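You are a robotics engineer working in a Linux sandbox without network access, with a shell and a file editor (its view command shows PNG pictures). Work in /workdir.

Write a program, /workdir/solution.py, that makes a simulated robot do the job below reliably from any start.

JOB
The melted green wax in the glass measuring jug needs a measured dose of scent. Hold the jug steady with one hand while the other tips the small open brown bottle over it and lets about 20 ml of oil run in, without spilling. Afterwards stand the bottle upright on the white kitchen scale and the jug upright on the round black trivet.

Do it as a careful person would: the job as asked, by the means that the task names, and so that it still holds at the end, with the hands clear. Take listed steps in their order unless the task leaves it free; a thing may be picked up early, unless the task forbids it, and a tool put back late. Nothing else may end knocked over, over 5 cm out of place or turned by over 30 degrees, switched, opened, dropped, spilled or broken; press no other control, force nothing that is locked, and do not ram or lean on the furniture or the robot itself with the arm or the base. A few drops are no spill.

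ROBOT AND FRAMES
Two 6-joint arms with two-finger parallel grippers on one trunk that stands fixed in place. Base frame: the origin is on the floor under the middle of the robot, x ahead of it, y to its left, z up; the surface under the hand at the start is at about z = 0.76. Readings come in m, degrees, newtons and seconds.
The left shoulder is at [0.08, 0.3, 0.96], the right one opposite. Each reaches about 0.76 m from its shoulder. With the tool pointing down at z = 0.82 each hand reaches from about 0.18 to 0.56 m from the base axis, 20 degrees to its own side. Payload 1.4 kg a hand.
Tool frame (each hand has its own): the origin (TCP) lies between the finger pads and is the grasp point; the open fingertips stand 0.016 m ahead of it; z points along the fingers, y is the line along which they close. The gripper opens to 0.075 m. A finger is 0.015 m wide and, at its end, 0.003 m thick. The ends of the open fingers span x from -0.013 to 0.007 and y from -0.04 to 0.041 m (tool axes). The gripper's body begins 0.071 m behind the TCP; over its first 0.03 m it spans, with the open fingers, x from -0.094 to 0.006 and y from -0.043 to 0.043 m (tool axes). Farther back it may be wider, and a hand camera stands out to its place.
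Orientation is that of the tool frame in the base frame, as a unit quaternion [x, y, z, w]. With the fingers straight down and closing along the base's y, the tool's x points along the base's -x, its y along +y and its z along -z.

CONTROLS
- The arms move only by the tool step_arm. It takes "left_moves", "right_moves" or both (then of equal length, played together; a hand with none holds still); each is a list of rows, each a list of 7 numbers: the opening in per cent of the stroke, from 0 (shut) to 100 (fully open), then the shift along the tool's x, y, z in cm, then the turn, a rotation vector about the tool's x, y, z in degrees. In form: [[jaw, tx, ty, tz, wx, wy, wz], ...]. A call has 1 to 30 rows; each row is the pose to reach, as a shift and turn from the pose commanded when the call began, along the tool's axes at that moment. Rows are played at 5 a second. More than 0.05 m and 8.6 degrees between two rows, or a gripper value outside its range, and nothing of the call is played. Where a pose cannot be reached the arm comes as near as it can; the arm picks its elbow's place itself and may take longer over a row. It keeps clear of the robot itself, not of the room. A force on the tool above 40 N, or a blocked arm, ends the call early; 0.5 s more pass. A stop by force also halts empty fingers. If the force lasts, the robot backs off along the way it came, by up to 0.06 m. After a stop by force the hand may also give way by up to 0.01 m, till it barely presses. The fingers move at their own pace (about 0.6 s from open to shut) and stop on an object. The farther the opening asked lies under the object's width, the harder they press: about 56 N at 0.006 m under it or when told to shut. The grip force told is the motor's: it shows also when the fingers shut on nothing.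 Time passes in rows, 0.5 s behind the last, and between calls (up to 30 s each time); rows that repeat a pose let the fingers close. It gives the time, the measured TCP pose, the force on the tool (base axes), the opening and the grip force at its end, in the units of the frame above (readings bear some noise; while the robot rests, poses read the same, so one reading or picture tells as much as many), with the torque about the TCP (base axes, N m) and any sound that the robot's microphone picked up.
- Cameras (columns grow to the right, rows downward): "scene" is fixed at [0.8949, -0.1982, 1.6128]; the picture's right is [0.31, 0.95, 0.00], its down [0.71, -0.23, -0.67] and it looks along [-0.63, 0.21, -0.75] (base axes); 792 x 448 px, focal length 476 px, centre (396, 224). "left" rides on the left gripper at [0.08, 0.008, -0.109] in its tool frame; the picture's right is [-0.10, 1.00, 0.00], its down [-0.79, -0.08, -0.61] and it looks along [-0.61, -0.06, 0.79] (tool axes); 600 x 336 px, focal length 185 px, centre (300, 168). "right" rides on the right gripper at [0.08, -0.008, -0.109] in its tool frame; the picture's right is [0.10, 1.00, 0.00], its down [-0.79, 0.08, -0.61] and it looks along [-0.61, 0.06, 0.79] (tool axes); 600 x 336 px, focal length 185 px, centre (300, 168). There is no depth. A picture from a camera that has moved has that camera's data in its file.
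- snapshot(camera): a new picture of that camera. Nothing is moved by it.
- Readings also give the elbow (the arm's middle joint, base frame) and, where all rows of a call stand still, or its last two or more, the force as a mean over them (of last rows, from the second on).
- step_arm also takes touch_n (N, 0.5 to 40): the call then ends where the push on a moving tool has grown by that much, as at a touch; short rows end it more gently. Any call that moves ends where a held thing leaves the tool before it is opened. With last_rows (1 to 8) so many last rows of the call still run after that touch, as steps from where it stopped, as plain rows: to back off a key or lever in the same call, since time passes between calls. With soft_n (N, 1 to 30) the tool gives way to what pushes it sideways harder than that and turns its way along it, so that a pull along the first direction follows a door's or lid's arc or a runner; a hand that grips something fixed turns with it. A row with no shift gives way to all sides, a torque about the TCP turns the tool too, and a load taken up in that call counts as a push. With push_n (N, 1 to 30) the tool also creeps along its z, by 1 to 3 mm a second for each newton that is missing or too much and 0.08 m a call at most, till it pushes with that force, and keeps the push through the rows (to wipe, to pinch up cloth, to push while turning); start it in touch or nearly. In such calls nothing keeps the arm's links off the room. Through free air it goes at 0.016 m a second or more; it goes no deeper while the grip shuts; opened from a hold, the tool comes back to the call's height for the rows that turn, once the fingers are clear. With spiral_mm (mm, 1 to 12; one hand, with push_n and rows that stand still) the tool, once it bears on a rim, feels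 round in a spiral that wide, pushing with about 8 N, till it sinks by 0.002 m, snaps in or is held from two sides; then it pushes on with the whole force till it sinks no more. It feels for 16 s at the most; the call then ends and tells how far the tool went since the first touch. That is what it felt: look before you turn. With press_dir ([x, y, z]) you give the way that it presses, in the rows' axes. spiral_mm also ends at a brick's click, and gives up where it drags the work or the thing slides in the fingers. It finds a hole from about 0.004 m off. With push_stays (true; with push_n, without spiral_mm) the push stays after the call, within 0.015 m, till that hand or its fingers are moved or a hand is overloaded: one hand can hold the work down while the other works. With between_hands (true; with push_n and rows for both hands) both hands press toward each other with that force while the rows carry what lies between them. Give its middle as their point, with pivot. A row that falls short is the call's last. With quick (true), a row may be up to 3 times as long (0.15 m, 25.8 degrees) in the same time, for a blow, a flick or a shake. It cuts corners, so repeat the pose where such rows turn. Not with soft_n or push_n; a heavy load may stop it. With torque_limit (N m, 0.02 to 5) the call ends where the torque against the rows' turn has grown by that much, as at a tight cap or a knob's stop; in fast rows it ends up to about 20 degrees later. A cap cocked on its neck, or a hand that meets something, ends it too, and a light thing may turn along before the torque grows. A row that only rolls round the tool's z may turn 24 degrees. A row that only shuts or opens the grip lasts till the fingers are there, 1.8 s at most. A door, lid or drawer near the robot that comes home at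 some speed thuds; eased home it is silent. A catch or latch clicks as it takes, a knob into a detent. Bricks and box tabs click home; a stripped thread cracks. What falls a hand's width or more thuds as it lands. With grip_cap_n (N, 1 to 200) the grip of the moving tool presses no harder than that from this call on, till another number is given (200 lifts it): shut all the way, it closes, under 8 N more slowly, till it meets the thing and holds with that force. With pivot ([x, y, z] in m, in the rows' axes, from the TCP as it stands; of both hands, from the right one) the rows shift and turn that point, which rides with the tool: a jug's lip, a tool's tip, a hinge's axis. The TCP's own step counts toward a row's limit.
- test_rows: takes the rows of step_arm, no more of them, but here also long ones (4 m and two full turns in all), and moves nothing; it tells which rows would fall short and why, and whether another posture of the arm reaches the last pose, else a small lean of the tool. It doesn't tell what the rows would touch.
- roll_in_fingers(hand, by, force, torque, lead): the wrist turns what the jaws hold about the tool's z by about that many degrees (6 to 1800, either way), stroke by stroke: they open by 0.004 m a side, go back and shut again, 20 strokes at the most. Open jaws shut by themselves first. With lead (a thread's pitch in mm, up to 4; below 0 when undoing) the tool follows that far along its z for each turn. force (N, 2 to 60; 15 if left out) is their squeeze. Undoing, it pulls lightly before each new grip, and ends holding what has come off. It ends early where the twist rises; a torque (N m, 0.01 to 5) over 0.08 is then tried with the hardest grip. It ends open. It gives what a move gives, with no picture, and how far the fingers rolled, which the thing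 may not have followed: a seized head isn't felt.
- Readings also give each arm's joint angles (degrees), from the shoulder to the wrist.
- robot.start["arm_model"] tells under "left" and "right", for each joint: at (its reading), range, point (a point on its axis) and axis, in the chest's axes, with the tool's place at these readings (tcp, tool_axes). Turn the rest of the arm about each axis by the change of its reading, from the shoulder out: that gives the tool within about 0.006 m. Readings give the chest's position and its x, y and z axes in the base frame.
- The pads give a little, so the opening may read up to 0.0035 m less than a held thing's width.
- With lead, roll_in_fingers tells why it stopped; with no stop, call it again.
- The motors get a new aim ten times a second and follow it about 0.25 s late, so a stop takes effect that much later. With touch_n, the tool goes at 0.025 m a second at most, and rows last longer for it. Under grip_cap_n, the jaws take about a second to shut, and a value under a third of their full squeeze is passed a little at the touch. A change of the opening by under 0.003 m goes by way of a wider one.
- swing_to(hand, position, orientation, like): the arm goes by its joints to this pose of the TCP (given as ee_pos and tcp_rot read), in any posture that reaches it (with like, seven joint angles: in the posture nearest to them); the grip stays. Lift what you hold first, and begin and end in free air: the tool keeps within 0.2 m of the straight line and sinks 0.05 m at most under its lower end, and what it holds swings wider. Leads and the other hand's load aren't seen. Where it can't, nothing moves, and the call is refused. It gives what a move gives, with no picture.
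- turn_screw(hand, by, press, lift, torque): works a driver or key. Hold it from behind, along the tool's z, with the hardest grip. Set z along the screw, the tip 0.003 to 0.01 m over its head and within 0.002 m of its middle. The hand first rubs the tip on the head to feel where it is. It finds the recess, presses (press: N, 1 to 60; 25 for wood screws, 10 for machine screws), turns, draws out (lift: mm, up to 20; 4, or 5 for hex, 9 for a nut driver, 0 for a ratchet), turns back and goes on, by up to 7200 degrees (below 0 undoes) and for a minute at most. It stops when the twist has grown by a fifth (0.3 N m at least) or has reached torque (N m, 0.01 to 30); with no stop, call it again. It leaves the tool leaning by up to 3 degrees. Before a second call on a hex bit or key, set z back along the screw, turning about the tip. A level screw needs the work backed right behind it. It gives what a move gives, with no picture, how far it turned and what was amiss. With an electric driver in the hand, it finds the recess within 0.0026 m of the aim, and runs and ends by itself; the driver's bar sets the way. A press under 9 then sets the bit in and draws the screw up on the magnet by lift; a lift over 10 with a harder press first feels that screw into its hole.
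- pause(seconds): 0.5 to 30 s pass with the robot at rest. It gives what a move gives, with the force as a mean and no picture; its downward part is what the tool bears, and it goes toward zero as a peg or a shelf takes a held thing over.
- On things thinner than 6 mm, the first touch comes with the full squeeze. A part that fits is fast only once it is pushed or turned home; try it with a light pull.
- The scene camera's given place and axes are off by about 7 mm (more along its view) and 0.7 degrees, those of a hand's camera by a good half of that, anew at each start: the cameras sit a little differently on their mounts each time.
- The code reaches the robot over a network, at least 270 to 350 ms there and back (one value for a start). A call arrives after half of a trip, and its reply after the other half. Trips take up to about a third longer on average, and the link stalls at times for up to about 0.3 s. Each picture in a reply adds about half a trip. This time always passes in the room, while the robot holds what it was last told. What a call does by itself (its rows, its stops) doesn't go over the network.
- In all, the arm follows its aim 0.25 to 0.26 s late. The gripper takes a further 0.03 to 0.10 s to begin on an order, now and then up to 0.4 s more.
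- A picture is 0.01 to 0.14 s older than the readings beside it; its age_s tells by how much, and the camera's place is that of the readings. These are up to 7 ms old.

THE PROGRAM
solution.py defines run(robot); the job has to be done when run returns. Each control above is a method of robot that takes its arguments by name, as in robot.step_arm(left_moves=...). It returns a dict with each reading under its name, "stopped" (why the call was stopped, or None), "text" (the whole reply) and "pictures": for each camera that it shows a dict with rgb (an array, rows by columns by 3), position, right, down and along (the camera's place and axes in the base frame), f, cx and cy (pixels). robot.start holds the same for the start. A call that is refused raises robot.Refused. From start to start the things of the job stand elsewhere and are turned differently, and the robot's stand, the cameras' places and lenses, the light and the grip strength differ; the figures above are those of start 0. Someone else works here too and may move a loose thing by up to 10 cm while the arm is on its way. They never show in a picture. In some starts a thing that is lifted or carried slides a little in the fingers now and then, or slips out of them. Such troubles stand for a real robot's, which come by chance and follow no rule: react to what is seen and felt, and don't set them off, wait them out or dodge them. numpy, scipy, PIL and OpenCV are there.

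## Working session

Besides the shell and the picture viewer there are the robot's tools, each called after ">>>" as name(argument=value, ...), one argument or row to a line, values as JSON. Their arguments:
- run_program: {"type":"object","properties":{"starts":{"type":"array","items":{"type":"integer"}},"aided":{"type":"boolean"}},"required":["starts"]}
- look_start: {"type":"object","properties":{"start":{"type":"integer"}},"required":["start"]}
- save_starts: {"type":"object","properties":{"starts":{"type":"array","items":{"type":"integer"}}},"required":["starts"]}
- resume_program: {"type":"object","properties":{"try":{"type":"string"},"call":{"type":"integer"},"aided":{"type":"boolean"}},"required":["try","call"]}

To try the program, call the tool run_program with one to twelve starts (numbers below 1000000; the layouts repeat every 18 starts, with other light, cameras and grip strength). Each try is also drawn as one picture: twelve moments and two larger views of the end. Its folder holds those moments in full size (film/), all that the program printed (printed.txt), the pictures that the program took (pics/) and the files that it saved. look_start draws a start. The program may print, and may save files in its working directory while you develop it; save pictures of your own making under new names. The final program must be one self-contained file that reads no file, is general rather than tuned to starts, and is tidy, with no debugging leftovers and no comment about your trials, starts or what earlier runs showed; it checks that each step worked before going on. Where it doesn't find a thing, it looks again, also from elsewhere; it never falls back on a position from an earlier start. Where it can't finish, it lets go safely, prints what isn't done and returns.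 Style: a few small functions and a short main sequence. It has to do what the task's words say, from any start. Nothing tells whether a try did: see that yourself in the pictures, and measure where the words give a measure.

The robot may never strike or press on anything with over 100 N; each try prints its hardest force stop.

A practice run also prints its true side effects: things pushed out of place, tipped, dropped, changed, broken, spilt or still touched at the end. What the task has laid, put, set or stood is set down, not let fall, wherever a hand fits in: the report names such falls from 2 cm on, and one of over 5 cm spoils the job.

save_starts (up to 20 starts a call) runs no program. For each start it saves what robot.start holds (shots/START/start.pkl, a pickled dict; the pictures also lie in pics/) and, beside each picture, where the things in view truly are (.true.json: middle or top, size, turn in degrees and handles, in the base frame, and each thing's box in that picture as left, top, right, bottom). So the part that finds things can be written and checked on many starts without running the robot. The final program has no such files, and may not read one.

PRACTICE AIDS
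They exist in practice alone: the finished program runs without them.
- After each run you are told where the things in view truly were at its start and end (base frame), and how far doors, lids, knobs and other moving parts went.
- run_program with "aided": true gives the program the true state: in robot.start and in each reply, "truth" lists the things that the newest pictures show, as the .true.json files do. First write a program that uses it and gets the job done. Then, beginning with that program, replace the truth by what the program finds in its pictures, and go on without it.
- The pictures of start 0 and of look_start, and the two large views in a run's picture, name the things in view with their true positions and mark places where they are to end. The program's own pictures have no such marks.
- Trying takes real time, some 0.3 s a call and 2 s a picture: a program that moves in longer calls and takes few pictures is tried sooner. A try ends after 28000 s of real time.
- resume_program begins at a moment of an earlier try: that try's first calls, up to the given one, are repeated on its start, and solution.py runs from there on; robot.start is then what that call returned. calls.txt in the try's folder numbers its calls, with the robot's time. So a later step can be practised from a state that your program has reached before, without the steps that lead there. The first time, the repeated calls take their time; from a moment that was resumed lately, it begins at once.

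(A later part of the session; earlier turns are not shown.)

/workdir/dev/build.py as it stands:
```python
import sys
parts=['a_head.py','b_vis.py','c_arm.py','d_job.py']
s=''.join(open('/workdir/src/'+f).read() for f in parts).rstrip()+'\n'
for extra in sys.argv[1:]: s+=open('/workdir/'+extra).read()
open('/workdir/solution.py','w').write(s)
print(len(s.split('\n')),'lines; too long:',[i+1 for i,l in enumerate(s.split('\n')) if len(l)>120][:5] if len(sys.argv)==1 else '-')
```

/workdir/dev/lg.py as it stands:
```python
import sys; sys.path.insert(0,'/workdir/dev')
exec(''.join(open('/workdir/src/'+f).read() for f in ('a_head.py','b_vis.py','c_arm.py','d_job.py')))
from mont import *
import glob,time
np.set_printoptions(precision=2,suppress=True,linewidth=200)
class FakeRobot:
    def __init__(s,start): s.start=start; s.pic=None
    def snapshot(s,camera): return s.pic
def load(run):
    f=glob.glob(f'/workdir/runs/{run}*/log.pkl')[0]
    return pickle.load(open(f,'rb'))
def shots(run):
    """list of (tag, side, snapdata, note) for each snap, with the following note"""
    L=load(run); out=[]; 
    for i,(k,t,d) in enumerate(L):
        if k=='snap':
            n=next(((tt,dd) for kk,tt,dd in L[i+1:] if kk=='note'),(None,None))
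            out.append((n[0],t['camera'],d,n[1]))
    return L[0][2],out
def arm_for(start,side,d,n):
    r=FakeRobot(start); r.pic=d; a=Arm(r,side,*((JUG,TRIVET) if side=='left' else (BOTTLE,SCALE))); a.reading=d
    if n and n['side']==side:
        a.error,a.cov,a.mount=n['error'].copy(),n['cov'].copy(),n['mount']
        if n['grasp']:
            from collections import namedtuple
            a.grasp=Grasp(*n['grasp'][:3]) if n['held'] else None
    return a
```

>>> run_program(
  starts=[0,2,4,5],
  aided=true,
)

```text
start 0: the program ran to its end; ended at 338 s after 254 calls; force stops 0; side effects: none; picture: runs/030_start0/film.png
truly, at the start (base frame, m): glass measuring jug middle [0.379, 0.232, 0.809], turned -166.0 degrees; fragrance oil bottle middle [0.463, 0.037, 0.816], turned 53.0 degrees; kitchen scale pan top [0.448, -0.25, 0.778], turned -90.0 degrees; trivet top [0.325, -0.012, 0.778], turned 97.0 degrees; kitchen scale tare button middle [0.344, -0.305, 0.779], slid to -0.0 (shut 0.0, open 0.002); kitchen scale middle [0.43, -0.25, 0.769], turned -90.0 degrees; lid middle [0.38, -0.4, 0.768], turned -90.0 degrees; spoon rest middle [0.625, -0.42, 0.774], turned -6.0 degrees; candle lighter middle [0.295, -0.62, 0.774], turned -90.0 degrees; craft stick middle [0.62, 0.485, 0.761], turned -92.0 degrees; craft stick middle [0.632, 0.474, 0.761], turned -91.0 degrees; trivet middle [0.325, -0.012, 0.769], turned 97.0 degrees; lighter button middle [0.295, -0.593, 0.79], slid to -0.0 (shut 0.0, open 0.004); craft stick middle [0.662, 0.469, 0.761], turned -88.0 degrees; craft stick middle [0.647, 0.491, 0.761], turned -90.0 degrees; sponge middle [0.375, -0.63, 0.776]
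truly, at the end (base frame, m): glass measuring jug middle [0.332, 0.001, 0.827], turned -115.0 degrees; fragrance oil bottle middle [0.442, -0.263, 0.834], turned 24.0 degrees; kitchen scale pan top [0.446, -0.264, 0.778], turned -90.0 degrees; kitchen scale tare button middle [0.342, -0.319, 0.779], slid to -0.0 (shut 0.0, open 0.002); kitchen scale middle [0.428, -0.264, 0.769], turned -90.0 degrees; trivet middle [0.325, -0.012, 0.769], turned 97.0 degrees; lid middle [0.38, -0.4, 0.768], turned -90.0 degrees; candle lighter middle [0.295, -0.62, 0.774], turned -90.0 degrees; lighter button middle [0.295, -0.593, 0.79], slid to -0.0 (shut 0.0, open 0.004); spoon rest middle [0.625, -0.42, 0.774], turned -6.0 degrees; candle wick middle [0.618, -0.016, 0.828]; sponge middle [0.375, -0.63, 0.776]; wicked paper cup middle [0.646, -0.008, 0.804], turned -50.0 degrees; wicked paper cup middle [0.717, -0.099, 0.804], turned -65.0 degrees
truly, parts that move: kitchen scale tare button slides from 0 (shut) to 2 (open) mm: -0 at the start, -0 to -0 on the way, -0 at the end; lighter button slides from 0 (shut) to 4 (open) mm: -0 at the start, -0 to -0 on the way, -0 at the end
LOOSEN bottle row 0 of 8 gone 2 of 44 mm z 33
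  then width 20.2 None true [ 0.445 -0.159  0.76   0.     4.   ]
Trouble: the bottle slipped in the fingers
LOOSEN jug row 0 of 13 gone 1 of 74 mm z 29
  then width 0.3 None true [ 0.343  0.111  0.76  78.     0.   ]
Trouble: the jug slipped in the fingers

start 2: the program ran to its end; ended at 324 s after 219 calls; force stops 0; side effects: jug tipped; spilled 167 ml or g; something was spilt; picture: runs/030_start2/film.png
truly, at the start (base frame, m): glass measuring jug middle [0.431, 0.219, 0.809], turned -54.0 degrees; fragrance oil bottle middle [0.538, -0.176, 0.816], turned -159.0 degrees; kitchen scale pan top [0.498, -0.3, 0.778], turned -90.0 degrees; trivet top [0.454, -0.027, 0.778], turned -132.0 degrees; kitchen scale tare button middle [0.394, -0.355, 0.779], slid to -0.0 (shut 0.0, open 0.002); kitchen scale middle [0.48, -0.3, 0.769], turned -90.0 degrees; lid middle [0.43, -0.45, 0.768], turned -90.0 degrees; trivet middle [0.454, -0.027, 0.769], turned -132.0 degrees; craft stick middle [0.67, 0.435, 0.761], turned -92.0 degrees; craft stick middle [0.682, 0.424, 0.761], turned -91.0 degrees; candle lighter middle [0.345, -0.67, 0.774], turned -90.0 degrees; spoon middle [0.42, 0.62, 0.769], turned 5.0 degrees; craft stick middle [0.697, 0.441, 0.761], turned -90.0 degrees; craft stick middle [0.712, 0.419, 0.761], turned -88.0 degrees; lighter button middle [0.345, -0.643, 0.79], slid to -0.0 (shut 0.0, open 0.004); spoon rest middle [0.675, -0.47, 0.774], turned -6.0 degrees
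truly, at the end (base frame, m): glass measuring jug middle [0.425, 0.132, 0.796], turned -175.0 degrees; fragrance oil bottle middle [0.493, -0.302, 0.834], turned -156.0 degrees; kitchen scale pan top [0.498, -0.3, 0.778], turned -90.0 degrees; trivet top [0.454, -0.027, 0.778], turned -132.0 degrees; kitchen scale tare button middle [0.394, -0.355, 0.779], slid to -0.0 (shut 0.0, open 0.002); kitchen scale middle [0.48, -0.3, 0.769], turned -90.0 degrees; lid middle [0.43, -0.45, 0.768], turned -90.0 degrees; trivet middle [0.454, -0.027, 0.769], turned -132.0 degrees; spoon rest middle [0.675, -0.47, 0.774], turned -6.0 degrees; candle wick middle [0.668, -0.066, 0.828]; candle lighter middle [0.345, -0.67, 0.774], turned -90.0 degrees; lighter button middle [0.345, -0.643, 0.79], slid to -0.0 (shut 0.0, open 0.004); wicked paper cup middle [0.737, 0.034, 0.804], turned -10.0 degrees; wicked paper cup middle [0.696, -0.058, 0.804], turned -50.0 degrees; craft stick middle [0.67, 0.435, 0.761], turned -92.0 degrees; craft stick middle [0.682, 0.424, 0.761], turned -91.0 degrees
truly, parts that move: kitchen scale tare button slides from 0 (shut) to 2 (open) mm: -0 at the start, -0 to -0 on the way, -0 at the end; lighter button slides from 0 (shut) to 4 (open) mm: -0 at the start, -0 to -0 on the way, -0 at the end
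LOOSEN bottle row 4 of 8 gone 30 of 44 mm z 33
  then width 42.3 None true [ 0.513 -0.231  0.78   0.    17.   ]
Trouble: the bottle slipped in the fingers
LOOSEN jug row 6 of 13 gone 41 of 74 mm z 33
  then width 0.0 None true [ 0.452  0.097  0.759 84.    32.   ]
Trouble: the jug slipped in the fingers
Trouble: the fingers missed the jug
Trouble: cannot see the jug
Not done: dose the wax; stand the bottle on the scale; stand the jug on the trivet

start 4: the program ran to its end; ended at 319 s after 247 calls; force stops 0; side effects: none; picture: runs/030_start4/film.png
truly, at the start (base frame, m): glass measuring jug middle [0.469, 0.221, 0.809], turned -104.0 degrees; fragrance oil bottle middle [0.539, -0.09, 0.816], turned -85.0 degrees; kitchen scale pan top [0.498, -0.3, 0.778], turned -90.0 degrees; trivet top [0.395, -0.03, 0.778], turned -90.0 degrees; kitchen scale tare button middle [0.394, -0.355, 0.779], slid to -0.0 (shut 0.0, open 0.002); kitchen scale middle [0.48, -0.3, 0.769], turned -90.0 degrees; lid middle [0.43, -0.45, 0.768], turned -90.0 degrees; trivet middle [0.395, -0.03, 0.769], turned -90.0 degrees; craft stick middle [0.67, 0.435, 0.761], turned -92.0 degrees; craft stick middle [0.682, 0.424, 0.761], turned -91.0 degrees; spoon middle [0.42, 0.62, 0.769], turned 5.0 degrees; candle lighter middle [0.345, -0.67, 0.774], turned -90.0 degrees; craft stick middle [0.697, 0.441, 0.761], turned -90.0 degrees; spoon rest middle [0.675, -0.47, 0.774], turned -6.0 degrees; candle wick middle [0.668, -0.066, 0.828]; lighter button middle [0.345, -0.643, 0.79], slid to -0.0 (shut 0.0, open 0.004)
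truly, at the end (base frame, m): glass measuring jug middle [0.399, -0.009, 0.827], turned -109.0 degrees; fragrance oil bottle middle [0.496, -0.304, 0.834], turned -97.0 degrees; kitchen scale pan top [0.498, -0.302, 0.778], turned -91.0 degrees; trivet top [0.395, -0.03, 0.778], turned -90.0 degrees; kitchen scale tare button middle [0.393, -0.356, 0.779], slid to -0.0 (shut 0.0, open 0.002); kitchen scale middle [0.48, -0.302, 0.769], turned -91.0 degrees; trivet middle [0.395, -0.03, 0.769], turned -90.0 degrees; lid middle [0.43, -0.45, 0.768], turned -90.0 degrees; candle wick middle [0.668, -0.066, 0.828]; candle lighter middle [0.345, -0.67, 0.774], turned -90.0 degrees; lighter button middle [0.345, -0.643, 0.79], slid to -0.0 (shut 0.0, open 0.004); spoon rest middle [0.675, -0.47, 0.774], turned -6.0 degrees; wicked paper cup middle [0.696, -0.058, 0.804], turned -50.0 degrees; sponge middle [0.425, -0.68, 0.776]; candle wick middle [0.748, 0.006, 0.836]; wicked paper cup middle [0.737, 0.034, 0.804], turned -10.0 degrees
truly, parts that move: kitchen scale tare button slides from 0 (shut) to 2 (open) mm: -0 at the start, -0 to -0 on the way, -0 at the end; lighter button slides from 0 (shut) to 4 (open) mm: -0 at the start, -0 to -0 on the way, -0 at the end
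LOOSEN bottle row 0 of 8 gone 2 of 44 mm z 36
  then width 20.3 None true [ 0.514 -0.2    0.762  0.     5.   ]
Trouble: the bottle slipped in the fingers
LOOSEN jug row 2 of 13 gone 9 of 71 mm z 28
  then width 0.0 None true [ 0.42   0.093  0.76  84.     0.   ]
Trouble: the jug slipped in the fingers

start 5: the program ran to its end; ended at 314 s after 242 calls; force stops 0; side effects: jug tipped; spilled 167 ml or g; jug was dropped, not set down; something was spilt; picture: runs/030_start5/film.png
truly, at the start (base frame, m): glass measuring jug middle [0.451, 0.332, 0.809], turned -87.0 degrees; fragrance oil bottle middle [0.472, 0.03, 0.816], turned -163.0 degrees; kitchen scale pan top [0.448, -0.25, 0.778], turned -90.0 degrees; trivet top [0.335, -0.059, 0.778], turned 87.0 degrees; kitchen scale tare button middle [0.344, -0.305, 0.779], slid to -0.0 (shut 0.0, open 0.002); kitchen scale middle [0.43, -0.25, 0.769], turned -90.0 degrees; lid middle [0.38, -0.4, 0.768], turned -90.0 degrees; trivet middle [0.335, -0.059, 0.769], turned 87.0 degrees; spoon rest middle [0.625, -0.42, 0.774], turned -6.0 degrees; candle lighter middle [0.295, -0.62, 0.774], turned -90.0 degrees; craft stick middle [0.632, 0.474, 0.761], turned -91.0 degrees; craft stick middle [0.662, 0.469, 0.761], turned -88.0 degrees; craft stick middle [0.647, 0.491, 0.761], turned -90.0 degrees; sponge middle [0.375, -0.63, 0.776]; candle wick middle [0.618, -0.016, 0.828]; wicked paper cup middle [0.687, 0.084, 0.804], turned -10.0 degrees
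truly, at the end (base frame, m): glass measuring jug middle [0.417, 0.07, 0.796], turned -50.0 degrees; fragrance oil bottle middle [0.443, -0.251, 0.834], turned 172.0 degrees; kitchen scale pan top [0.448, -0.25, 0.778], turned -90.0 degrees; kitchen scale middle [0.43, -0.25, 0.769], turned -90.0 degrees; trivet middle [0.335, -0.059, 0.769], turned 87.0 degrees; candle wick middle [0.618, -0.016, 0.828]; candle wick middle [0.698, 0.056, 0.836]; wicked paper cup middle [0.687, 0.084, 0.804], turned -10.0 degrees; wicked paper cup middle [0.646, -0.008, 0.804], turned -50.0 degrees; spoon rest middle [0.625, -0.42, 0.774], turned -6.0 degrees; candle lighter middle [0.295, -0.62, 0.774], turned -90.0 degrees; polka dot tray middle [0.703, 0.021, 0.78], turned -112.0 degrees; candle wick middle [0.785, 0.042, 0.837]; sponge middle [0.375, -0.63, 0.776]; wicked paper cup middle [0.733, -0.009, 0.804], turned 35.0 degrees; wicked paper cup middle [0.791, 0.078, 0.804], turned 20.0 degrees
truly, parts that move: kitchen scale tare button slides from 0 (shut) to 2 (open) mm: -0 at the start, -0 to -0 on the way, -0 at the end; lighter button slides from 0 (shut) to 4 (open) mm: -0 at the start, -0 to -0 on the way, -0 at the end
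LOOSEN bottle row 3 of 8 gone 21 of 41 mm z 36
  then width 42.1 None true [ 0.445 -0.173  0.78   0.    17.   ]
Trouble: the bottle slipped in the fingers
LOOSEN jug row 8 of 13 gone 58 of 74 mm z 36
  then width 0.0 None true [4.30e-01 5.50e-02 7.47e-01 1.30e+02 8.20e+01]
Trouble: the jug slipped in the fingers
Trouble: cannot see the jug
Not done: dose the wax; stand the bottle on the scale; stand the jug on the trivet
```

```bash
cd /workdir && python3 dev/build.py && cp solution.py dev/solution_v5.py && rm -rf dev/src_v5 && cp -r src dev/src_v5 && grep -n -i "truth\|pickle\|DEV\|open(" solution.py
```

```text
917 lines; too long: []
```

>>> run_program(
  starts=[1056,1057,1058,1059,1060,1061,1062,1063,1064,1065,1066,1067],
)

```text
start 1056: the program ran to its end; ended at 403 s after 318 calls; force stops 0; side effects: none; picture: runs/031_start1056/film.png
truly, at the start (base frame, m): glass measuring jug middle [0.526, 0.315, 0.809], turned -148.0 degrees; fragrance oil bottle middle [0.537, 0.007, 0.816], turned -148.0 degrees; kitchen scale pan top [0.498, -0.25, 0.778], turned -90.0 degrees; trivet top [0.375, -0.026, 0.778], turned 77.0 degrees; kitchen scale tare button middle [0.394, -0.305, 0.779], slid to -0.0 (shut 0.0, open 0.002); kitchen scale middle [0.48, -0.25, 0.769], turned -90.0 degrees; lid middle [0.43, -0.4, 0.768], turned -90.0 degrees; spoon middle [0.42, 0.67, 0.769], turned 5.0 degrees; candle lighter middle [0.345, -0.62, 0.774], turned -90.0 degrees; trivet middle [0.375, -0.026, 0.769], turned 77.0 degrees; spoon rest middle [0.675, -0.42, 0.774], turned -6.0 degrees; sponge middle [0.425, -0.63, 0.776]; craft stick middle [0.67, 0.485, 0.761], turned -92.0 degrees; candle wick middle [0.668, -0.016, 0.828];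 craft stick middle [0.682, 0.474, 0.761], turned -91.0 degrees; silicone spatula middle [0.69, -0.575, 0.764], turned -90.0 degrees
truly, at the end (base frame, m): glass measuring jug middle [0.388, -0.01, 0.827], turned -109.0 degrees; fragrance oil bottle middle [0.49, -0.251, 0.834], turned -174.0 degrees; kitchen scale pan top [0.498, -0.25, 0.778], turned -90.0 degrees; kitchen scale tare button middle [0.394, -0.305, 0.779], slid to -0.0 (shut 0.0, open 0.002); kitchen scale middle [0.48, -0.25, 0.769], turned -90.0 degrees; trivet middle [0.375, -0.026, 0.769], turned 77.0 degrees; lid middle [0.43, -0.4, 0.768], turned -90.0 degrees; candle lighter middle [0.345, -0.62, 0.774], turned -90.0 degrees; lighter button middle [0.345, -0.593, 0.79], slid to -0.0 (shut 0.0, open 0.004); candle wick middle [0.668, -0.016, 0.828]; spoon rest middle [0.675, -0.42, 0.774], turned -6.0 degrees; sponge middle [0.425, -0.63, 0.776]; wicked paper cup middle [0.696, -0.008, 0.804], turned -50.0 degrees; candle wick middle [0.748, 0.056, 0.836]; wicked paper cup middle [0.767, -0.099, 0.804], turned -65.0 degrees
truly, parts that move: kitchen scale tare button slides from 0 (shut) to 2 (open) mm: -0 at the start, -0 to -0 on the way, -0 at the end; lighter button slides from 0 (shut) to 4 (open) mm: -0 at the start, -0 to -0 on the way, -0 at the end

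start 1057: the program ran to its end; ended at 340 s after 269 calls; force stops 0; side effects: none; picture: runs/031_start1057/film.png
truly, at the start (base frame, m): glass measuring jug middle [0.494, 0.182, 0.809], turned 175.0 degrees; fragrance oil bottle middle [0.517, -0.036, 0.816], turned -29.0 degrees; kitchen scale pan top [0.498, -0.2, 0.778], turned -90.0 degrees; trivet top [0.379, 0.03, 0.778], turned 6.0 degrees; kitchen scale tare button middle [0.394, -0.255, 0.779], slid to -0.0 (shut 0.0, open 0.002); lid middle [0.43, -0.35, 0.768], turned -90.0 degrees; kitchen scale middle [0.48, -0.2, 0.769], turned -90.0 degrees; candle lighter middle [0.345, -0.57, 0.774], turned -90.0 degrees; lighter button middle [0.345, -0.543, 0.79], slid to -0.0 (shut 0.0, open 0.004); trivet middle [0.379, 0.03, 0.769], turned 6.0 degrees; sponge middle [0.425, -0.58, 0.776]; spoon rest middle [0.675, -0.37, 0.774], turned -6.0 degrees; craft stick middle [0.67, 0.535, 0.761], turned -92.0 degrees; craft stick middle [0.682, 0.524, 0.761], turned -91.0 degrees; silicone spatula middle [0.69, -0.525, 0.764], turned -90.0 degrees; candle wick middle [0.668, 0.034, 0.828]
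truly, at the end (base frame, m): glass measuring jug middle [0.391, 0.055, 0.827], turned -102.0 degrees; fragrance oil bottle middle [0.493, -0.202, 0.834], turned -44.0 degrees; kitchen scale pan top [0.498, -0.2, 0.778], turned -90.0 degrees; trivet top [0.379, 0.03, 0.778], turned 6.0 degrees; kitchen scale tare button middle [0.394, -0.255, 0.779], slid to -0.0 (shut 0.0, open 0.002); kitchen scale middle [0.48, -0.2, 0.769], turned -90.0 degrees; trivet middle [0.379, 0.03, 0.769], turned 6.0 degrees; lid middle [0.43, -0.35, 0.768], turned -90.0 degrees; candle lighter middle [0.345, -0.57, 0.774], turned -90.0 degrees; lighter button middle [0.345, -0.543, 0.79], slid to -0.0 (shut 0.0, open 0.004); candle wick middle [0.668, 0.034, 0.828]; spoon rest middle [0.675, -0.37, 0.774], turned -6.0 degrees; sponge middle [0.425, -0.58, 0.776]; wicked paper cup middle [0.696, 0.042, 0.804], turned -50.0 degrees; wicked paper cup middle [0.767, -0.049, 0.804], turned -65.0 degrees
truly, parts that move: kitchen scale tare button slides from 0 (shut) to 2 (open) mm: -0 at the start, -0 to -0 on the way, -0 at the end; lighter button slides from 0 (shut) to 4 (open) mm: -0 at the start, -0 to -0 on the way, -0 at the end

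start 1058: the program ran to its end; ended at 523 s after 381 calls; force stops 0; side effects: none; picture: runs/031_start1058/film.png
truly, at the start (base frame, m): glass measuring jug middle [0.433, 0.244, 0.809], turned 174.0 degrees; fragrance oil bottle middle [0.45, -0.123, 0.816], turned -161.0 degrees; kitchen scale pan top [0.498, -0.25, 0.778], turned -90.0 degrees; trivet top [0.457, 0.019, 0.778], turned 150.0 degrees; kitchen scale tare button middle [0.394, -0.305, 0.779], slid to -0.0 (shut 0.0, open 0.002); kitchen scale middle [0.48, -0.25, 0.769], turned -90.0 degrees; lid middle [0.43, -0.4, 0.768], turned -90.0 degrees; candle lighter middle [0.345, -0.62, 0.774], turned -90.0 degrees; lighter button middle [0.345, -0.593, 0.79], slid to -0.0 (shut 0.0, open 0.004); trivet middle [0.457, 0.019, 0.769], turned 150.0 degrees; spoon rest middle [0.675, -0.42, 0.774], turned -6.0 degrees; sponge middle [0.425, -0.63, 0.776]; craft stick middle [0.67, 0.485, 0.761], turned -92.0 degrees; craft stick middle [0.682, 0.474, 0.761], turned -91.0 degrees; craft stick middle [0.697, 0.491, 0.761], turned -90.0 degrees; craft stick middle [0.712, 0.469, 0.761], turned -88.0 degrees
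truly, at the end (base frame, m): glass measuring jug middle [0.463, 0.028, 0.827], turned -99.0 degrees; fragrance oil bottle middle [0.491, -0.255, 0.834], turned -180.0 degrees; kitchen scale pan top [0.498, -0.25, 0.778], turned -90.0 degrees; kitchen scale tare button middle [0.394, -0.305, 0.779], slid to -0.0 (shut 0.0, open 0.002); kitchen scale middle [0.48, -0.25, 0.769], turned -90.0 degrees; trivet middle [0.457, 0.019, 0.769], turned 150.0 degrees; lid middle [0.43, -0.4, 0.768], turned -90.0 degrees; candle wick middle [0.668, -0.016, 0.828]; wicked paper cup middle [0.696, -0.008, 0.804], turned -50.0 degrees; candle lighter middle [0.345, -0.62, 0.774], turned -90.0 degrees; lighter button middle [0.345, -0.593, 0.79], slid to -0.0 (shut 0.0, open 0.004); wicked paper cup middle [0.737, 0.084, 0.804], turned -10.0 degrees; spoon rest middle [0.675, -0.42, 0.774], turned -6.0 degrees; sponge middle [0.425, -0.63, 0.776]; polka dot tray middle [0.753, 0.021, 0.78], turned -112.0 degrees; candle wick middle [0.798, 0.019, 0.84]
truly, parts that move: kitchen scale tare button slides from 0 (shut) to 2 (open) mm: -0 at the start, -0 to -0 on the way, -0 at the end; lighter button slides from 0 (shut) to 4 (open) mm: -0 at the start, -0 to -0 on the way, -0 at the end
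Trouble: the jug slipped in the fingers
Trouble: cannot see the jug's handle

start 1059: the program ran to its end; ended at 389 s after 297 calls; force stops 0; side effects: none; picture: runs/031_start1059/film.png
truly, at the start (base frame, m): glass measuring jug middle [0.483, 0.333, 0.809], turned -132.0 degrees; fragrance oil bottle middle [0.531, -0.067, 0.816], turned 122.0 degrees; kitchen scale pan top [0.498, -0.2, 0.778], turned -90.0 degrees; trivet top [0.383, 0.05, 0.778], turned -177.0 degrees; kitchen scale tare button middle [0.394, -0.255, 0.779], slid to -0.0 (shut 0.0, open 0.002); lid middle [0.43, -0.35, 0.768], turned -90.0 degrees; kitchen scale middle [0.48, -0.2, 0.769], turned -90.0 degrees; spoon middle [0.42, 0.72, 0.769], turned 5.0 degrees; candle lighter middle [0.345, -0.57, 0.774], turned -90.0 degrees; lighter button middle [0.345, -0.543, 0.79], slid to -0.0 (shut 0.0, open 0.004); sponge middle [0.425, -0.58, 0.776]; spoon rest middle [0.675, -0.37, 0.774], turned -6.0 degrees; trivet middle [0.383, 0.05, 0.769], turned -177.0 degrees; silicone spatula middle [0.69, -0.525, 0.764], turned -90.0 degrees; craft stick middle [0.67, 0.535, 0.761], turned -92.0 degrees; craft stick middle [0.682, 0.524, 0.761], turned -91.0 degrees
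truly, at the end (base frame, m): glass measuring jug middle [0.4, 0.058, 0.827], turned -100.0 degrees; fragrance oil bottle middle [0.498, -0.196, 0.834], turned 110.0 degrees; kitchen scale pan top [0.498, -0.2, 0.778], turned -90.0 degrees; trivet top [0.383, 0.05, 0.778], turned -177.0 degrees; kitchen scale tare button middle [0.394, -0.255, 0.779], slid to -0.0 (shut 0.0, open 0.002); kitchen scale middle [0.48, -0.2, 0.769], turned -90.0 degrees; trivet middle [0.383, 0.05, 0.769], turned -177.0 degrees; lid middle [0.43, -0.35, 0.768], turned -90.0 degrees; candle lighter middle [0.345, -0.57, 0.774], turned -90.0 degrees; lighter button middle [0.345, -0.543, 0.79], slid to -0.0 (shut 0.0, open 0.004); candle wick middle [0.668, 0.034, 0.828]; spoon rest middle [0.675, -0.37, 0.774], turned -6.0 degrees; sponge middle [0.425, -0.58, 0.776]; wicked paper cup middle [0.696, 0.042, 0.804], turned -50.0 degrees; candle wick middle [0.748, 0.106, 0.836]; wicked paper cup middle [0.737, 0.134, 0.804], turned -10.0 degrees
truly, parts that move: kitchen scale tare button slides from 0 (shut) to 2 (open) mm: -0 at the start, -0 to -0 on the way, -0 at the end; lighter button slides from 0 (shut) to 4 (open) mm: -0 at the start, -0 to -0 on the way, -0 at the end

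start 1060: the program ran to its end; ended at 400 s after 307 calls; force stops 0; side effects: none; picture: runs/031_start1060/film.png
truly, at the start (base frame, m): glass measuring jug middle [0.428, 0.231, 0.809], turned 129.0 degrees; fragrance oil bottle middle [0.524, 0.013, 0.816], turned 104.0 degrees; kitchen scale pan top [0.498, -0.25, 0.778], turned -90.0 degrees; trivet top [0.376, 0.025, 0.778], turned 170.0 degrees; kitchen scale tare button middle [0.394, -0.305, 0.779], slid to -0.0 (shut 0.0, open 0.002); kitchen scale middle [0.48, -0.25, 0.769], turned -90.0 degrees; lid middle [0.43, -0.4, 0.768], turned -90.0 degrees; trivet middle [0.376, 0.025, 0.769], turned 170.0 degrees; candle lighter middle [0.345, -0.62, 0.774], turned -90.0 degrees; lighter button middle [0.345, -0.593, 0.79], slid to -0.0 (shut 0.0, open 0.004); spoon rest middle [0.675, -0.42, 0.774], turned -6.0 degrees; sponge middle [0.425, -0.63, 0.776]; craft stick middle [0.67, 0.485, 0.761], turned -92.0 degrees; craft stick middle [0.682, 0.474, 0.761], turned -91.0 degrees; craft stick middle [0.697, 0.491, 0.761], turned -90.0 degrees; craft stick middle [0.712, 0.469, 0.761], turned -88.0 degrees
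truly, at the end (base frame, m): glass measuring jug middle [0.387, 0.041, 0.827], turned -104.0 degrees; fragrance oil bottle middle [0.497, -0.249, 0.834], turned 77.0 degrees; kitchen scale pan top [0.498, -0.25, 0.778], turned -90.0 degrees; trivet top [0.376, 0.025, 0.778], turned 170.0 degrees; kitchen scale tare button middle [0.394, -0.305, 0.779], slid to -0.0 (shut 0.0, open 0.002); kitchen scale middle [0.48, -0.25, 0.769], turned -90.0 degrees; trivet middle [0.376, 0.025, 0.769], turned 170.0 degrees; lid middle [0.43, -0.4, 0.768], turned -90.0 degrees; candle lighter middle [0.345, -0.62, 0.774], turned -90.0 degrees; lighter button middle [0.345, -0.593, 0.79], slid to -0.0 (shut 0.0, open 0.004); spoon rest middle [0.675, -0.42, 0.774], turned -6.0 degrees; candle wick middle [0.668, -0.016, 0.828]; sponge middle [0.425, -0.63, 0.776]; wicked paper cup middle [0.696, -0.008, 0.804], turned -50.0 degrees; wicked paper cup middle [0.767, -0.099, 0.804], turned -65.0 degrees
truly, parts that move: kitchen scale tare button slides from 0 (shut) to 2 (open) mm: -0 at the start, -0 to -0 on the way, -0 at the end; lighter button slides from 0 (shut) to 4 (open) mm: -0 at the start, -0 to -0 on the way, -0 at the end

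start 1061: the program ran to its end; ended at 464 s after 343 calls; force stops 0; side effects: none; picture: runs/031_start1061/film.png
truly, at the start (base frame, m): glass measuring jug middle [0.451, 0.247, 0.809], turned 138.0 degrees; fragrance oil bottle middle [0.451, -0.112, 0.816], turned -55.0 degrees; kitchen scale pan top [0.548, -0.25, 0.778], turned -90.0 degrees; trivet top [0.519, 0.068, 0.778], turned -94.0 degrees; kitchen scale tare button middle [0.444, -0.305, 0.779], slid to -0.0 (shut 0.0, open 0.002); lid middle [0.48, -0.4, 0.768], turned -90.0 degrees; kitchen scale middle [0.53, -0.25, 0.769], turned -90.0 degrees; trivet middle [0.519, 0.068, 0.769], turned -94.0 degrees; candle lighter middle [0.395, -0.62, 0.774], turned -90.0 degrees; lighter button middle [0.395, -0.593, 0.79], slid to -0.0 (shut 0.0, open 0.004); sponge middle [0.475, -0.63, 0.776]; spoon rest middle [0.725, -0.42, 0.774], turned -6.0 degrees; craft stick middle [0.72, 0.485, 0.761], turned -92.0 degrees; craft stick middle [0.732, 0.474, 0.761], turned -91.0 degrees; spoon middle [0.47, 0.67, 0.769], turned 5.0 degrees; craft stick middle [0.747, 0.491, 0.761], turned -90.0 degrees
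truly, at the end (base frame, m): glass measuring jug middle [0.518, 0.09, 0.827], turned -90.0 degrees; fragrance oil bottle middle [0.551, -0.25, 0.834], turned -75.0 degrees; kitchen scale pan top [0.548, -0.25, 0.778], turned -90.0 degrees; trivet top [0.519, 0.068, 0.778], turned -93.0 degrees; kitchen scale tare button middle [0.444, -0.305, 0.779], slid to -0.0 (shut 0.0, open 0.002); kitchen scale middle [0.53, -0.25, 0.769], turned -90.0 degrees; trivet middle [0.519, 0.068, 0.769], turned -93.0 degrees; lid middle [0.48, -0.4, 0.768], turned -90.0 degrees; candle lighter middle [0.395, -0.62, 0.774], turned -90.0 degrees; lighter button middle [0.395, -0.593, 0.79], slid to -0.0 (shut 0.0, open 0.004); wicked paper cup middle [0.746, -0.008, 0.804], turned -50.0 degrees; spoon rest middle [0.725, -0.42, 0.774], turned -6.0 degrees; wicked paper cup middle [0.787, 0.084, 0.804], turned -10.0 degrees; sponge middle [0.475, -0.63, 0.776]; polka dot tray middle [0.803, 0.021, 0.78], turned -112.0 degrees; wicked paper cup middle [0.817, -0.099, 0.804], turned -65.0 degrees
truly, parts that move: kitchen scale tare button slides from 0 (shut) to 2 (open) mm: -0 at the start, -0 to -0 on the way, -0 at the end; lighter button slides from 0 (shut) to 4 (open) mm: -0 at the start, -0 to -0 on the way, -0 at the end
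Trouble: the jug slipped in the fingers

start 1062: the program ran to its end; ended at 379 s after 295 calls; force stops 0; side effects: none; picture: runs/031_start1062/film.png
truly, at the start (base frame, m): glass measuring jug middle [0.379, 0.232, 0.809], turned -166.0 degrees; fragrance oil bottle middle [0.463, 0.037, 0.816], turned 53.0 degrees; kitchen scale pan top [0.448, -0.25, 0.778], turned -90.0 degrees; trivet top [0.325, -0.012, 0.778], turned 97.0 degrees; kitchen scale tare button middle [0.344, -0.305, 0.779], slid to -0.0 (shut 0.0, open 0.002); kitchen scale middle [0.43, -0.25, 0.769], turned -90.0 degrees; lid middle [0.38, -0.4, 0.768], turned -90.0 degrees; spoon rest middle [0.625, -0.42, 0.774], turned -6.0 degrees; candle lighter middle [0.295, -0.62, 0.774], turned -90.0 degrees; craft stick middle [0.62, 0.485, 0.761], turned -92.0 degrees; trivet middle [0.325, -0.012, 0.769], turned 97.0 degrees; craft stick middle [0.632, 0.474, 0.761], turned -91.0 degrees; lighter button middle [0.295, -0.593, 0.79], slid to -0.0 (shut 0.0, open 0.004); craft stick middle [0.662, 0.469, 0.761], turned -88.0 degrees; craft stick middle [0.647, 0.491, 0.761], turned -90.0 degrees; sponge middle [0.375, -0.63, 0.776]
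truly, at the end (base frame, m): glass measuring jug middle [0.335, 0.003, 0.827], turned -114.0 degrees; fragrance oil bottle middle [0.438, -0.253, 0.834], turned 21.0 degrees; kitchen scale pan top [0.448, -0.25, 0.778], turned -90.0 degrees; kitchen scale tare button middle [0.344, -0.305, 0.779], slid to -0.0 (shut 0.0, open 0.002); kitchen scale middle [0.43, -0.25, 0.769], turned -90.0 degrees; trivet middle [0.325, -0.012, 0.769], turned 97.0 degrees; lid middle [0.38, -0.4, 0.768], turned -90.0 degrees; candle lighter middle [0.295, -0.62, 0.774], turned -90.0 degrees; lighter button middle [0.295, -0.593, 0.79], slid to -0.0 (shut 0.0, open 0.004); candle wick middle [0.618, -0.016, 0.828]; spoon rest middle [0.625, -0.42, 0.774], turned -6.0 degrees; sponge middle [0.375, -0.63, 0.776]; wicked paper cup middle [0.646, -0.008, 0.804], turned -50.0 degrees; candle wick middle [0.698, 0.056, 0.836]; wicked paper cup middle [0.687, 0.084, 0.804], turned -10.0 degrees; wicked paper cup middle [0.717, -0.099, 0.804], turned -65.0 degrees
truly, parts that move: kitchen scale tare button slides from 0 (shut) to 2 (open) mm: -0 at the start, -0 to -0 on the way, -0 at the end; lighter button slides from 0 (shut) to 4 (open) mm: -0 at the start, -0 to -0 on the way, -0 at the end

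start 1063: the program ran to its end; ended at 339 s after 274 calls; force stops 0; side effects: none; picture: runs/031_start1063/film.png
truly, at the start (base frame, m): glass measuring jug middle [0.413, 0.156, 0.809], turned -84.0 degrees; fragrance oil bottle middle [0.462, -0.169, 0.816], turned 118.0 degrees; kitchen scale pan top [0.548, -0.3, 0.778], turned -90.0 degrees; trivet top [0.445, -0.03, 0.778], turned -90.0 degrees; kitchen scale tare button middle [0.444, -0.355, 0.779], slid to -0.0 (shut 0.0, open 0.002); kitchen scale middle [0.53, -0.3, 0.769], turned -90.0 degrees; lid middle [0.48, -0.45, 0.768], turned -90.0 degrees; trivet middle [0.445, -0.03, 0.769], turned -90.0 degrees; candle lighter middle [0.395, -0.67, 0.774], turned -90.0 degrees; lighter button middle [0.395, -0.643, 0.79], slid to -0.0 (shut 0.0, open 0.004); spoon middle [0.47, 0.62, 0.769], turned 5.0 degrees; craft stick middle [0.72, 0.435, 0.761], turned -92.0 degrees; craft stick middle [0.732, 0.424, 0.761], turned -91.0 degrees; craft stick middle [0.747, 0.441, 0.761], turned -90.0 degrees; candle wick middle [0.718, -0.066, 0.828]; spoon rest middle [0.725, -0.47, 0.774], turned -6.0 degrees
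truly, at the end (base frame, m): glass measuring jug middle [0.454, -0.01, 0.827], turned -106.0 degrees; fragrance oil bottle middle [0.545, -0.303, 0.834], turned 105.0 degrees; kitchen scale pan top [0.548, -0.3, 0.778], turned -90.0 degrees; trivet top [0.445, -0.03, 0.778], turned -90.0 degrees; kitchen scale tare button middle [0.444, -0.355, 0.779], slid to -0.0 (shut 0.0, open 0.002); kitchen scale middle [0.53, -0.3, 0.769], turned -90.0 degrees; trivet middle [0.445, -0.03, 0.769], turned -90.0 degrees; lid middle [0.48, -0.45, 0.768], turned -90.0 degrees; candle wick middle [0.718, -0.066, 0.828]; candle lighter middle [0.395, -0.67, 0.774], turned -90.0 degrees; lighter button middle [0.395, -0.643, 0.79], slid to -0.0 (shut 0.0, open 0.004); spoon rest middle [0.725, -0.47, 0.774], turned -6.0 degrees; wicked paper cup middle [0.746, -0.058, 0.804], turned -50.0 degrees; sponge middle [0.475, -0.68, 0.776]; wicked paper cup middle [0.787, 0.034, 0.804], turned -10.0 degrees; wicked paper cup middle [0.817, -0.149, 0.804], turned -65.0 degrees
truly, parts that move: kitchen scale tare button slides from 0 (shut) to 2 (open) mm: -0 at the start, -0 to -0 on the way, -0 at the end; lighter button slides from 0 (shut) to 4 (open) mm: -0 at the start, -0 to -0 on the way, -0 at the end

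start 1064: the program ran to its end; ended at 383 s after 293 calls; force stops 0; side effects: none; picture: runs/031_start1064/film.png
truly, at the start (base frame, m): glass measuring jug middle [0.431, 0.219, 0.809], turned -54.0 degrees; fragrance oil bottle middle [0.538, -0.176, 0.816], turned -159.0 degrees; kitchen scale pan top [0.498, -0.3, 0.778], turned -90.0 degrees; trivet top [0.454, -0.027, 0.778], turned -132.0 degrees; kitchen scale tare button middle [0.394, -0.355, 0.779], slid to -0.0 (shut 0.0, open 0.002); kitchen scale middle [0.48, -0.3, 0.769], turned -90.0 degrees; lid middle [0.43, -0.45, 0.768], turned -90.0 degrees; trivet middle [0.454, -0.027, 0.769], turned -132.0 degrees; craft stick middle [0.67, 0.435, 0.761], turned -92.0 degrees; craft stick middle [0.682, 0.424, 0.761], turned -91.0 degrees; spoon middle [0.42, 0.62, 0.769], turned 5.0 degrees; candle lighter middle [0.345, -0.67, 0.774], turned -90.0 degrees; craft stick middle [0.697, 0.441, 0.761], turned -90.0 degrees; craft stick middle [0.712, 0.419, 0.761], turned -88.0 degrees; lighter button middle [0.345, -0.643, 0.79], slid to -0.0 (shut 0.0, open 0.004); spoon rest middle [0.675, -0.47, 0.774], turned -6.0 degrees
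truly, at the end (base frame, m): glass measuring jug middle [0.464, -0.01, 0.827], turned -104.0 degrees; fragrance oil bottle middle [0.479, -0.306, 0.834], turned -167.0 degrees; kitchen scale pan top [0.498, -0.3, 0.778], turned -90.0 degrees; trivet top [0.454, -0.027, 0.778], turned -132.0 degrees; kitchen scale tare button middle [0.394, -0.355, 0.779], slid to -0.0 (shut 0.0, open 0.002); kitchen scale middle [0.48, -0.3, 0.769], turned -90.0 degrees; trivet middle [0.454, -0.027, 0.769], turned -132.0 degrees; lid middle [0.43, -0.45, 0.768], turned -90.0 degrees; candle wick middle [0.668, -0.066, 0.828]; candle lighter middle [0.345, -0.67, 0.774], turned -90.0 degrees; wicked paper cup middle [0.696, -0.058, 0.804], turned -50.0 degrees; lighter button middle [0.345, -0.643, 0.79], slid to -0.0 (shut 0.0, open 0.004); wicked paper cup middle [0.737, 0.034, 0.804], turned -10.0 degrees; spoon rest middle [0.675, -0.47, 0.774], turned -6.0 degrees; sponge middle [0.425, -0.68, 0.776]; polka dot tray middle [0.753, -0.029, 0.78], turned -112.0 degrees
truly, parts that move: kitchen scale tare button slides from 0 (shut) to 2 (open) mm: -0 at the start, -0 to -0 on the way, -0 at the end; lighter button slides from 0 (shut) to 4 (open) mm: -0 at the start, -0 to -0 on the way, -0 at the end

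start 1065: the program ran to its end; ended at 476 s after 346 calls; force stops 0; side effects: none; picture: runs/031_start1065/film.png
truly, at the start (base frame, m): glass measuring jug middle [0.521, 0.201, 0.809], turned 112.0 degrees; fragrance oil bottle middle [0.5, -0.168, 0.816], turned -151.0 degrees; kitchen scale pan top [0.548, -0.3, 0.778], turned -90.0 degrees; trivet top [0.459, -0.015, 0.778], turned -99.0 degrees; kitchen scale tare button middle [0.444, -0.355, 0.779], slid to -0.0 (shut 0.0, open 0.002); kitchen scale middle [0.53, -0.3, 0.769], turned -90.0 degrees; lid middle [0.48, -0.45, 0.768], turned -90.0 degrees; trivet middle [0.459, -0.015, 0.769], turned -99.0 degrees; candle lighter middle [0.395, -0.67, 0.774], turned -90.0 degrees; lighter button middle [0.395, -0.643, 0.79], slid to -0.0 (shut 0.0, open 0.004); spoon middle [0.47, 0.62, 0.769], turned 5.0 degrees; craft stick middle [0.72, 0.435, 0.761], turned -92.0 degrees; craft stick middle [0.732, 0.424, 0.761], turned -91.0 degrees; craft stick middle [0.747, 0.441, 0.761], turned -90.0 degrees; candle wick middle [0.718, -0.066, 0.828]; spoon rest middle [0.725, -0.47, 0.774], turned -6.0 degrees
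truly, at the end (base frame, m): glass measuring jug middle [0.462, 0.002, 0.827], turned -102.0 degrees; fragrance oil bottle middle [0.547, -0.3, 0.834], turned -165.0 degrees; kitchen scale pan top [0.548, -0.3, 0.778], turned -90.0 degrees; trivet top [0.459, -0.015, 0.778], turned -99.0 degrees; kitchen scale tare button middle [0.444, -0.355, 0.779], slid to -0.0 (shut 0.0, open 0.002); kitchen scale middle [0.53, -0.3, 0.769], turned -90.0 degrees; trivet middle [0.459, -0.015, 0.769], turned -99.0 degrees; lid middle [0.48, -0.45, 0.768], turned -90.0 degrees; candle wick middle [0.718, -0.066, 0.828]; candle lighter middle [0.395, -0.67, 0.774], turned -90.0 degrees; lighter button middle [0.395, -0.643, 0.79], slid to -0.0 (shut 0.0, open 0.004); wicked paper cup middle [0.746, -0.058, 0.804], turned -50.0 degrees; spoon rest middle [0.725, -0.47, 0.774], turned -6.0 degrees; sponge middle [0.475, -0.68, 0.776]; wicked paper cup middle [0.787, 0.034, 0.804], turned -10.0 degrees; wicked paper cup middle [0.817, -0.149, 0.804], turned -65.0 degrees
truly, parts that move: kitchen scale tare button slides from 0 (shut) to 2 (open) mm: -0 at the start, -0 to -0 on the way, -0 at the end; lighter button slides from 0 (shut) to 4 (open) mm: -0 at the start, -0 to -0 on the way, -0 at the end
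Trouble: the jug slipped in the fingers

start 1066: the program ran to its end; ended at 366 s after 288 calls; force stops 0; side effects: none; picture: runs/031_start1066/film.png
truly, at the start (base frame, m): glass measuring jug middle [0.469, 0.221, 0.809], turned -104.0 degrees; fragrance oil bottle middle [0.539, -0.09, 0.816], turned -85.0 degrees; kitchen scale pan top [0.498, -0.3, 0.778], turned -90.0 degrees; trivet top [0.395, -0.03, 0.778], turned -90.0 degrees; kitchen scale tare button middle [0.394, -0.355, 0.779], slid to -0.0 (shut 0.0, open 0.002); kitchen scale middle [0.48, -0.3, 0.769], turned -90.0 degrees; lid middle [0.43, -0.45, 0.768], turned -90.0 degrees; trivet middle [0.395, -0.03, 0.769], turned -90.0 degrees; craft stick middle [0.67, 0.435, 0.761], turned -92.0 degrees; craft stick middle [0.682, 0.424, 0.761], turned -91.0 degrees; candle lighter middle [0.345, -0.67, 0.774], turned -90.0 degrees; spoon middle [0.42, 0.62, 0.769], turned 5.0 degrees; spoon rest middle [0.675, -0.47, 0.774], turned -6.0 degrees; craft stick middle [0.697, 0.441, 0.761], turned -90.0 degrees; candle wick middle [0.668, -0.066, 0.828]; lighter button middle [0.345, -0.643, 0.79], slid to -0.0 (shut 0.0, open 0.004)
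truly, at the end (base frame, m): glass measuring jug middle [0.398, -0.012, 0.827], turned -108.0 degrees; fragrance oil bottle middle [0.5, -0.297, 0.834], turned -109.0 degrees; kitchen scale pan top [0.498, -0.3, 0.778], turned -90.0 degrees; trivet top [0.395, -0.03, 0.778], turned -90.0 degrees; kitchen scale tare button middle [0.394, -0.355, 0.779], slid to -0.0 (shut 0.0, open 0.002); kitchen scale middle [0.48, -0.3, 0.769], turned -90.0 degrees; trivet middle [0.395, -0.03, 0.769], turned -90.0 degrees; lid middle [0.43, -0.45, 0.768], turned -90.0 degrees; candle lighter middle [0.345, -0.67, 0.774], turned -90.0 degrees; candle wick middle [0.668, -0.066, 0.828]; lighter button middle [0.345, -0.643, 0.79], slid to -0.0 (shut 0.0, open 0.004); spoon rest middle [0.675, -0.47, 0.774], turned -6.0 degrees; wicked paper cup middle [0.696, -0.058, 0.804], turned -50.0 degrees; sponge middle [0.425, -0.68, 0.776]; wicked paper cup middle [0.767, -0.149, 0.804], turned -65.0 degrees; wicked paper cup middle [0.737, 0.034, 0.804], turned -10.0 degrees
truly, parts that move: kitchen scale tare button slides from 0 (shut) to 2 (open) mm: -0 at the start, -0 to -0 on the way, -0 at the end; lighter button slides from 0 (shut) to 4 (open) mm: -0 at the start, -0 to -0 on the way, -0 at the end

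start 1067: the program ran to its end; ended at 412 s after 336 calls; force stops 0; side effects: none; picture: runs/031_start1067/film.png
truly, at the start (base frame, m): glass measuring jug middle [0.451, 0.332, 0.809], turned -87.0 degrees; fragrance oil bottle middle [0.472, 0.03, 0.816], turned -163.0 degrees; kitchen scale pan top [0.448, -0.25, 0.778], turned -90.0 degrees; trivet top [0.335, -0.059, 0.778], turned 87.0 degrees; kitchen scale tare button middle [0.344, -0.305, 0.779], slid to -0.0 (shut 0.0, open 0.002); kitchen scale middle [0.43, -0.25, 0.769], turned -90.0 degrees; lid middle [0.38, -0.4, 0.768], turned -90.0 degrees; trivet middle [0.335, -0.059, 0.769], turned 87.0 degrees; spoon rest middle [0.625, -0.42, 0.774], turned -6.0 degrees; candle lighter middle [0.295, -0.62, 0.774], turned -90.0 degrees; craft stick middle [0.662, 0.469, 0.761], turned -88.0 degrees; sponge middle [0.375, -0.63, 0.776]; candle wick middle [0.618, -0.016, 0.828]; craft stick middle [0.687, 0.497, 0.761], turned -81.0 degrees; wicked paper cup middle [0.687, 0.084, 0.804], turned -10.0 degrees; silicone spatula middle [0.64, -0.575, 0.764], turned -90.0 degrees
truly, at the end (base frame, m): glass measuring jug middle [0.349, -0.043, 0.827], turned -115.0 degrees; fragrance oil bottle middle [0.436, -0.253, 0.834], turned 168.0 degrees; kitchen scale pan top [0.448, -0.25, 0.778], turned -90.0 degrees; kitchen scale tare button middle [0.344, -0.305, 0.779], slid to -0.0 (shut 0.0, open 0.002); kitchen scale middle [0.43, -0.25, 0.769], turned -90.0 degrees; trivet middle [0.335, -0.059, 0.769], turned 87.0 degrees; lid middle [0.38, -0.4, 0.768], turned -90.0 degrees; candle lighter middle [0.295, -0.62, 0.774], turned -90.0 degrees; candle wick middle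 [0.618, -0.016, 0.828]; lighter button middle [0.295, -0.593, 0.79], slid to -0.0 (shut 0.0, open 0.004); spoon rest middle [0.625, -0.42, 0.774], turned -6.0 degrees; wicked paper cup middle [0.646, -0.008, 0.804], turned -50.0 degrees; sponge middle [0.375, -0.63, 0.776]; candle wick middle [0.698, 0.056, 0.836]; wicked paper cup middle [0.687, 0.084, 0.804], turned -10.0 degrees
truly, parts that move: kitchen scale tare button slides from 0 (shut) to 2 (open) mm: -0 at the start, -0 to -0 on the way, -0 at the end; lighter button slides from 0 (shut) to 4 (open) mm: -0 at the start, -0 to -0 on the way, -0 at the end
```

```bash
cd /workdir && cat dev/displays.py; python3 dev/displays.py 031; for d in runs/031_*; do echo "$d: $(cat $d/printed.txt | tr '\n' '|')"; done
```

```text
# montage of the scale displays from the last right-camera picture of each run: python3 dev/displays.py 021
exec(open('/workdir/dev/lg.py').read())
import os,json
from PIL import Image
ims=[];lab=[]
for pre in sys.argv[1:]:
  for f in sorted(glob.glob(f'/workdir/runs/{pre}*'),key=lambda f:int(f.split('start')[-1])):
    p=sorted(glob.glob(f+'/pics/*_right.png'))[-1]
    im=np.array(Image.open(p).convert('RGB'))
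    crop=im[60:260,150:450]
    ims.append(cv2.resize(crop,None,fx=1.4,fy=1.4,interpolation=cv2.INTER_CUBIC)); lab.append(os.path.basename(f)[4:])
mont(ims,'/tmp/m.png',3,lab)
runs/031_start1056: 
runs/031_start1057: 
runs/031_start1058: Trouble: the jug slipped in the fingers|Trouble: cannot see the jug's handle|
runs/031_start1059: 
runs/031_start1060: 
runs/031_start1061: Trouble: the jug slipped in the fingers|
runs/031_start1062: 
runs/031_start1063: 
runs/031_start1064: 
runs/031_start1065: Trouble: the jug slipped in the fingers|
runs/031_start1066: 
runs/031_start1067: 
```

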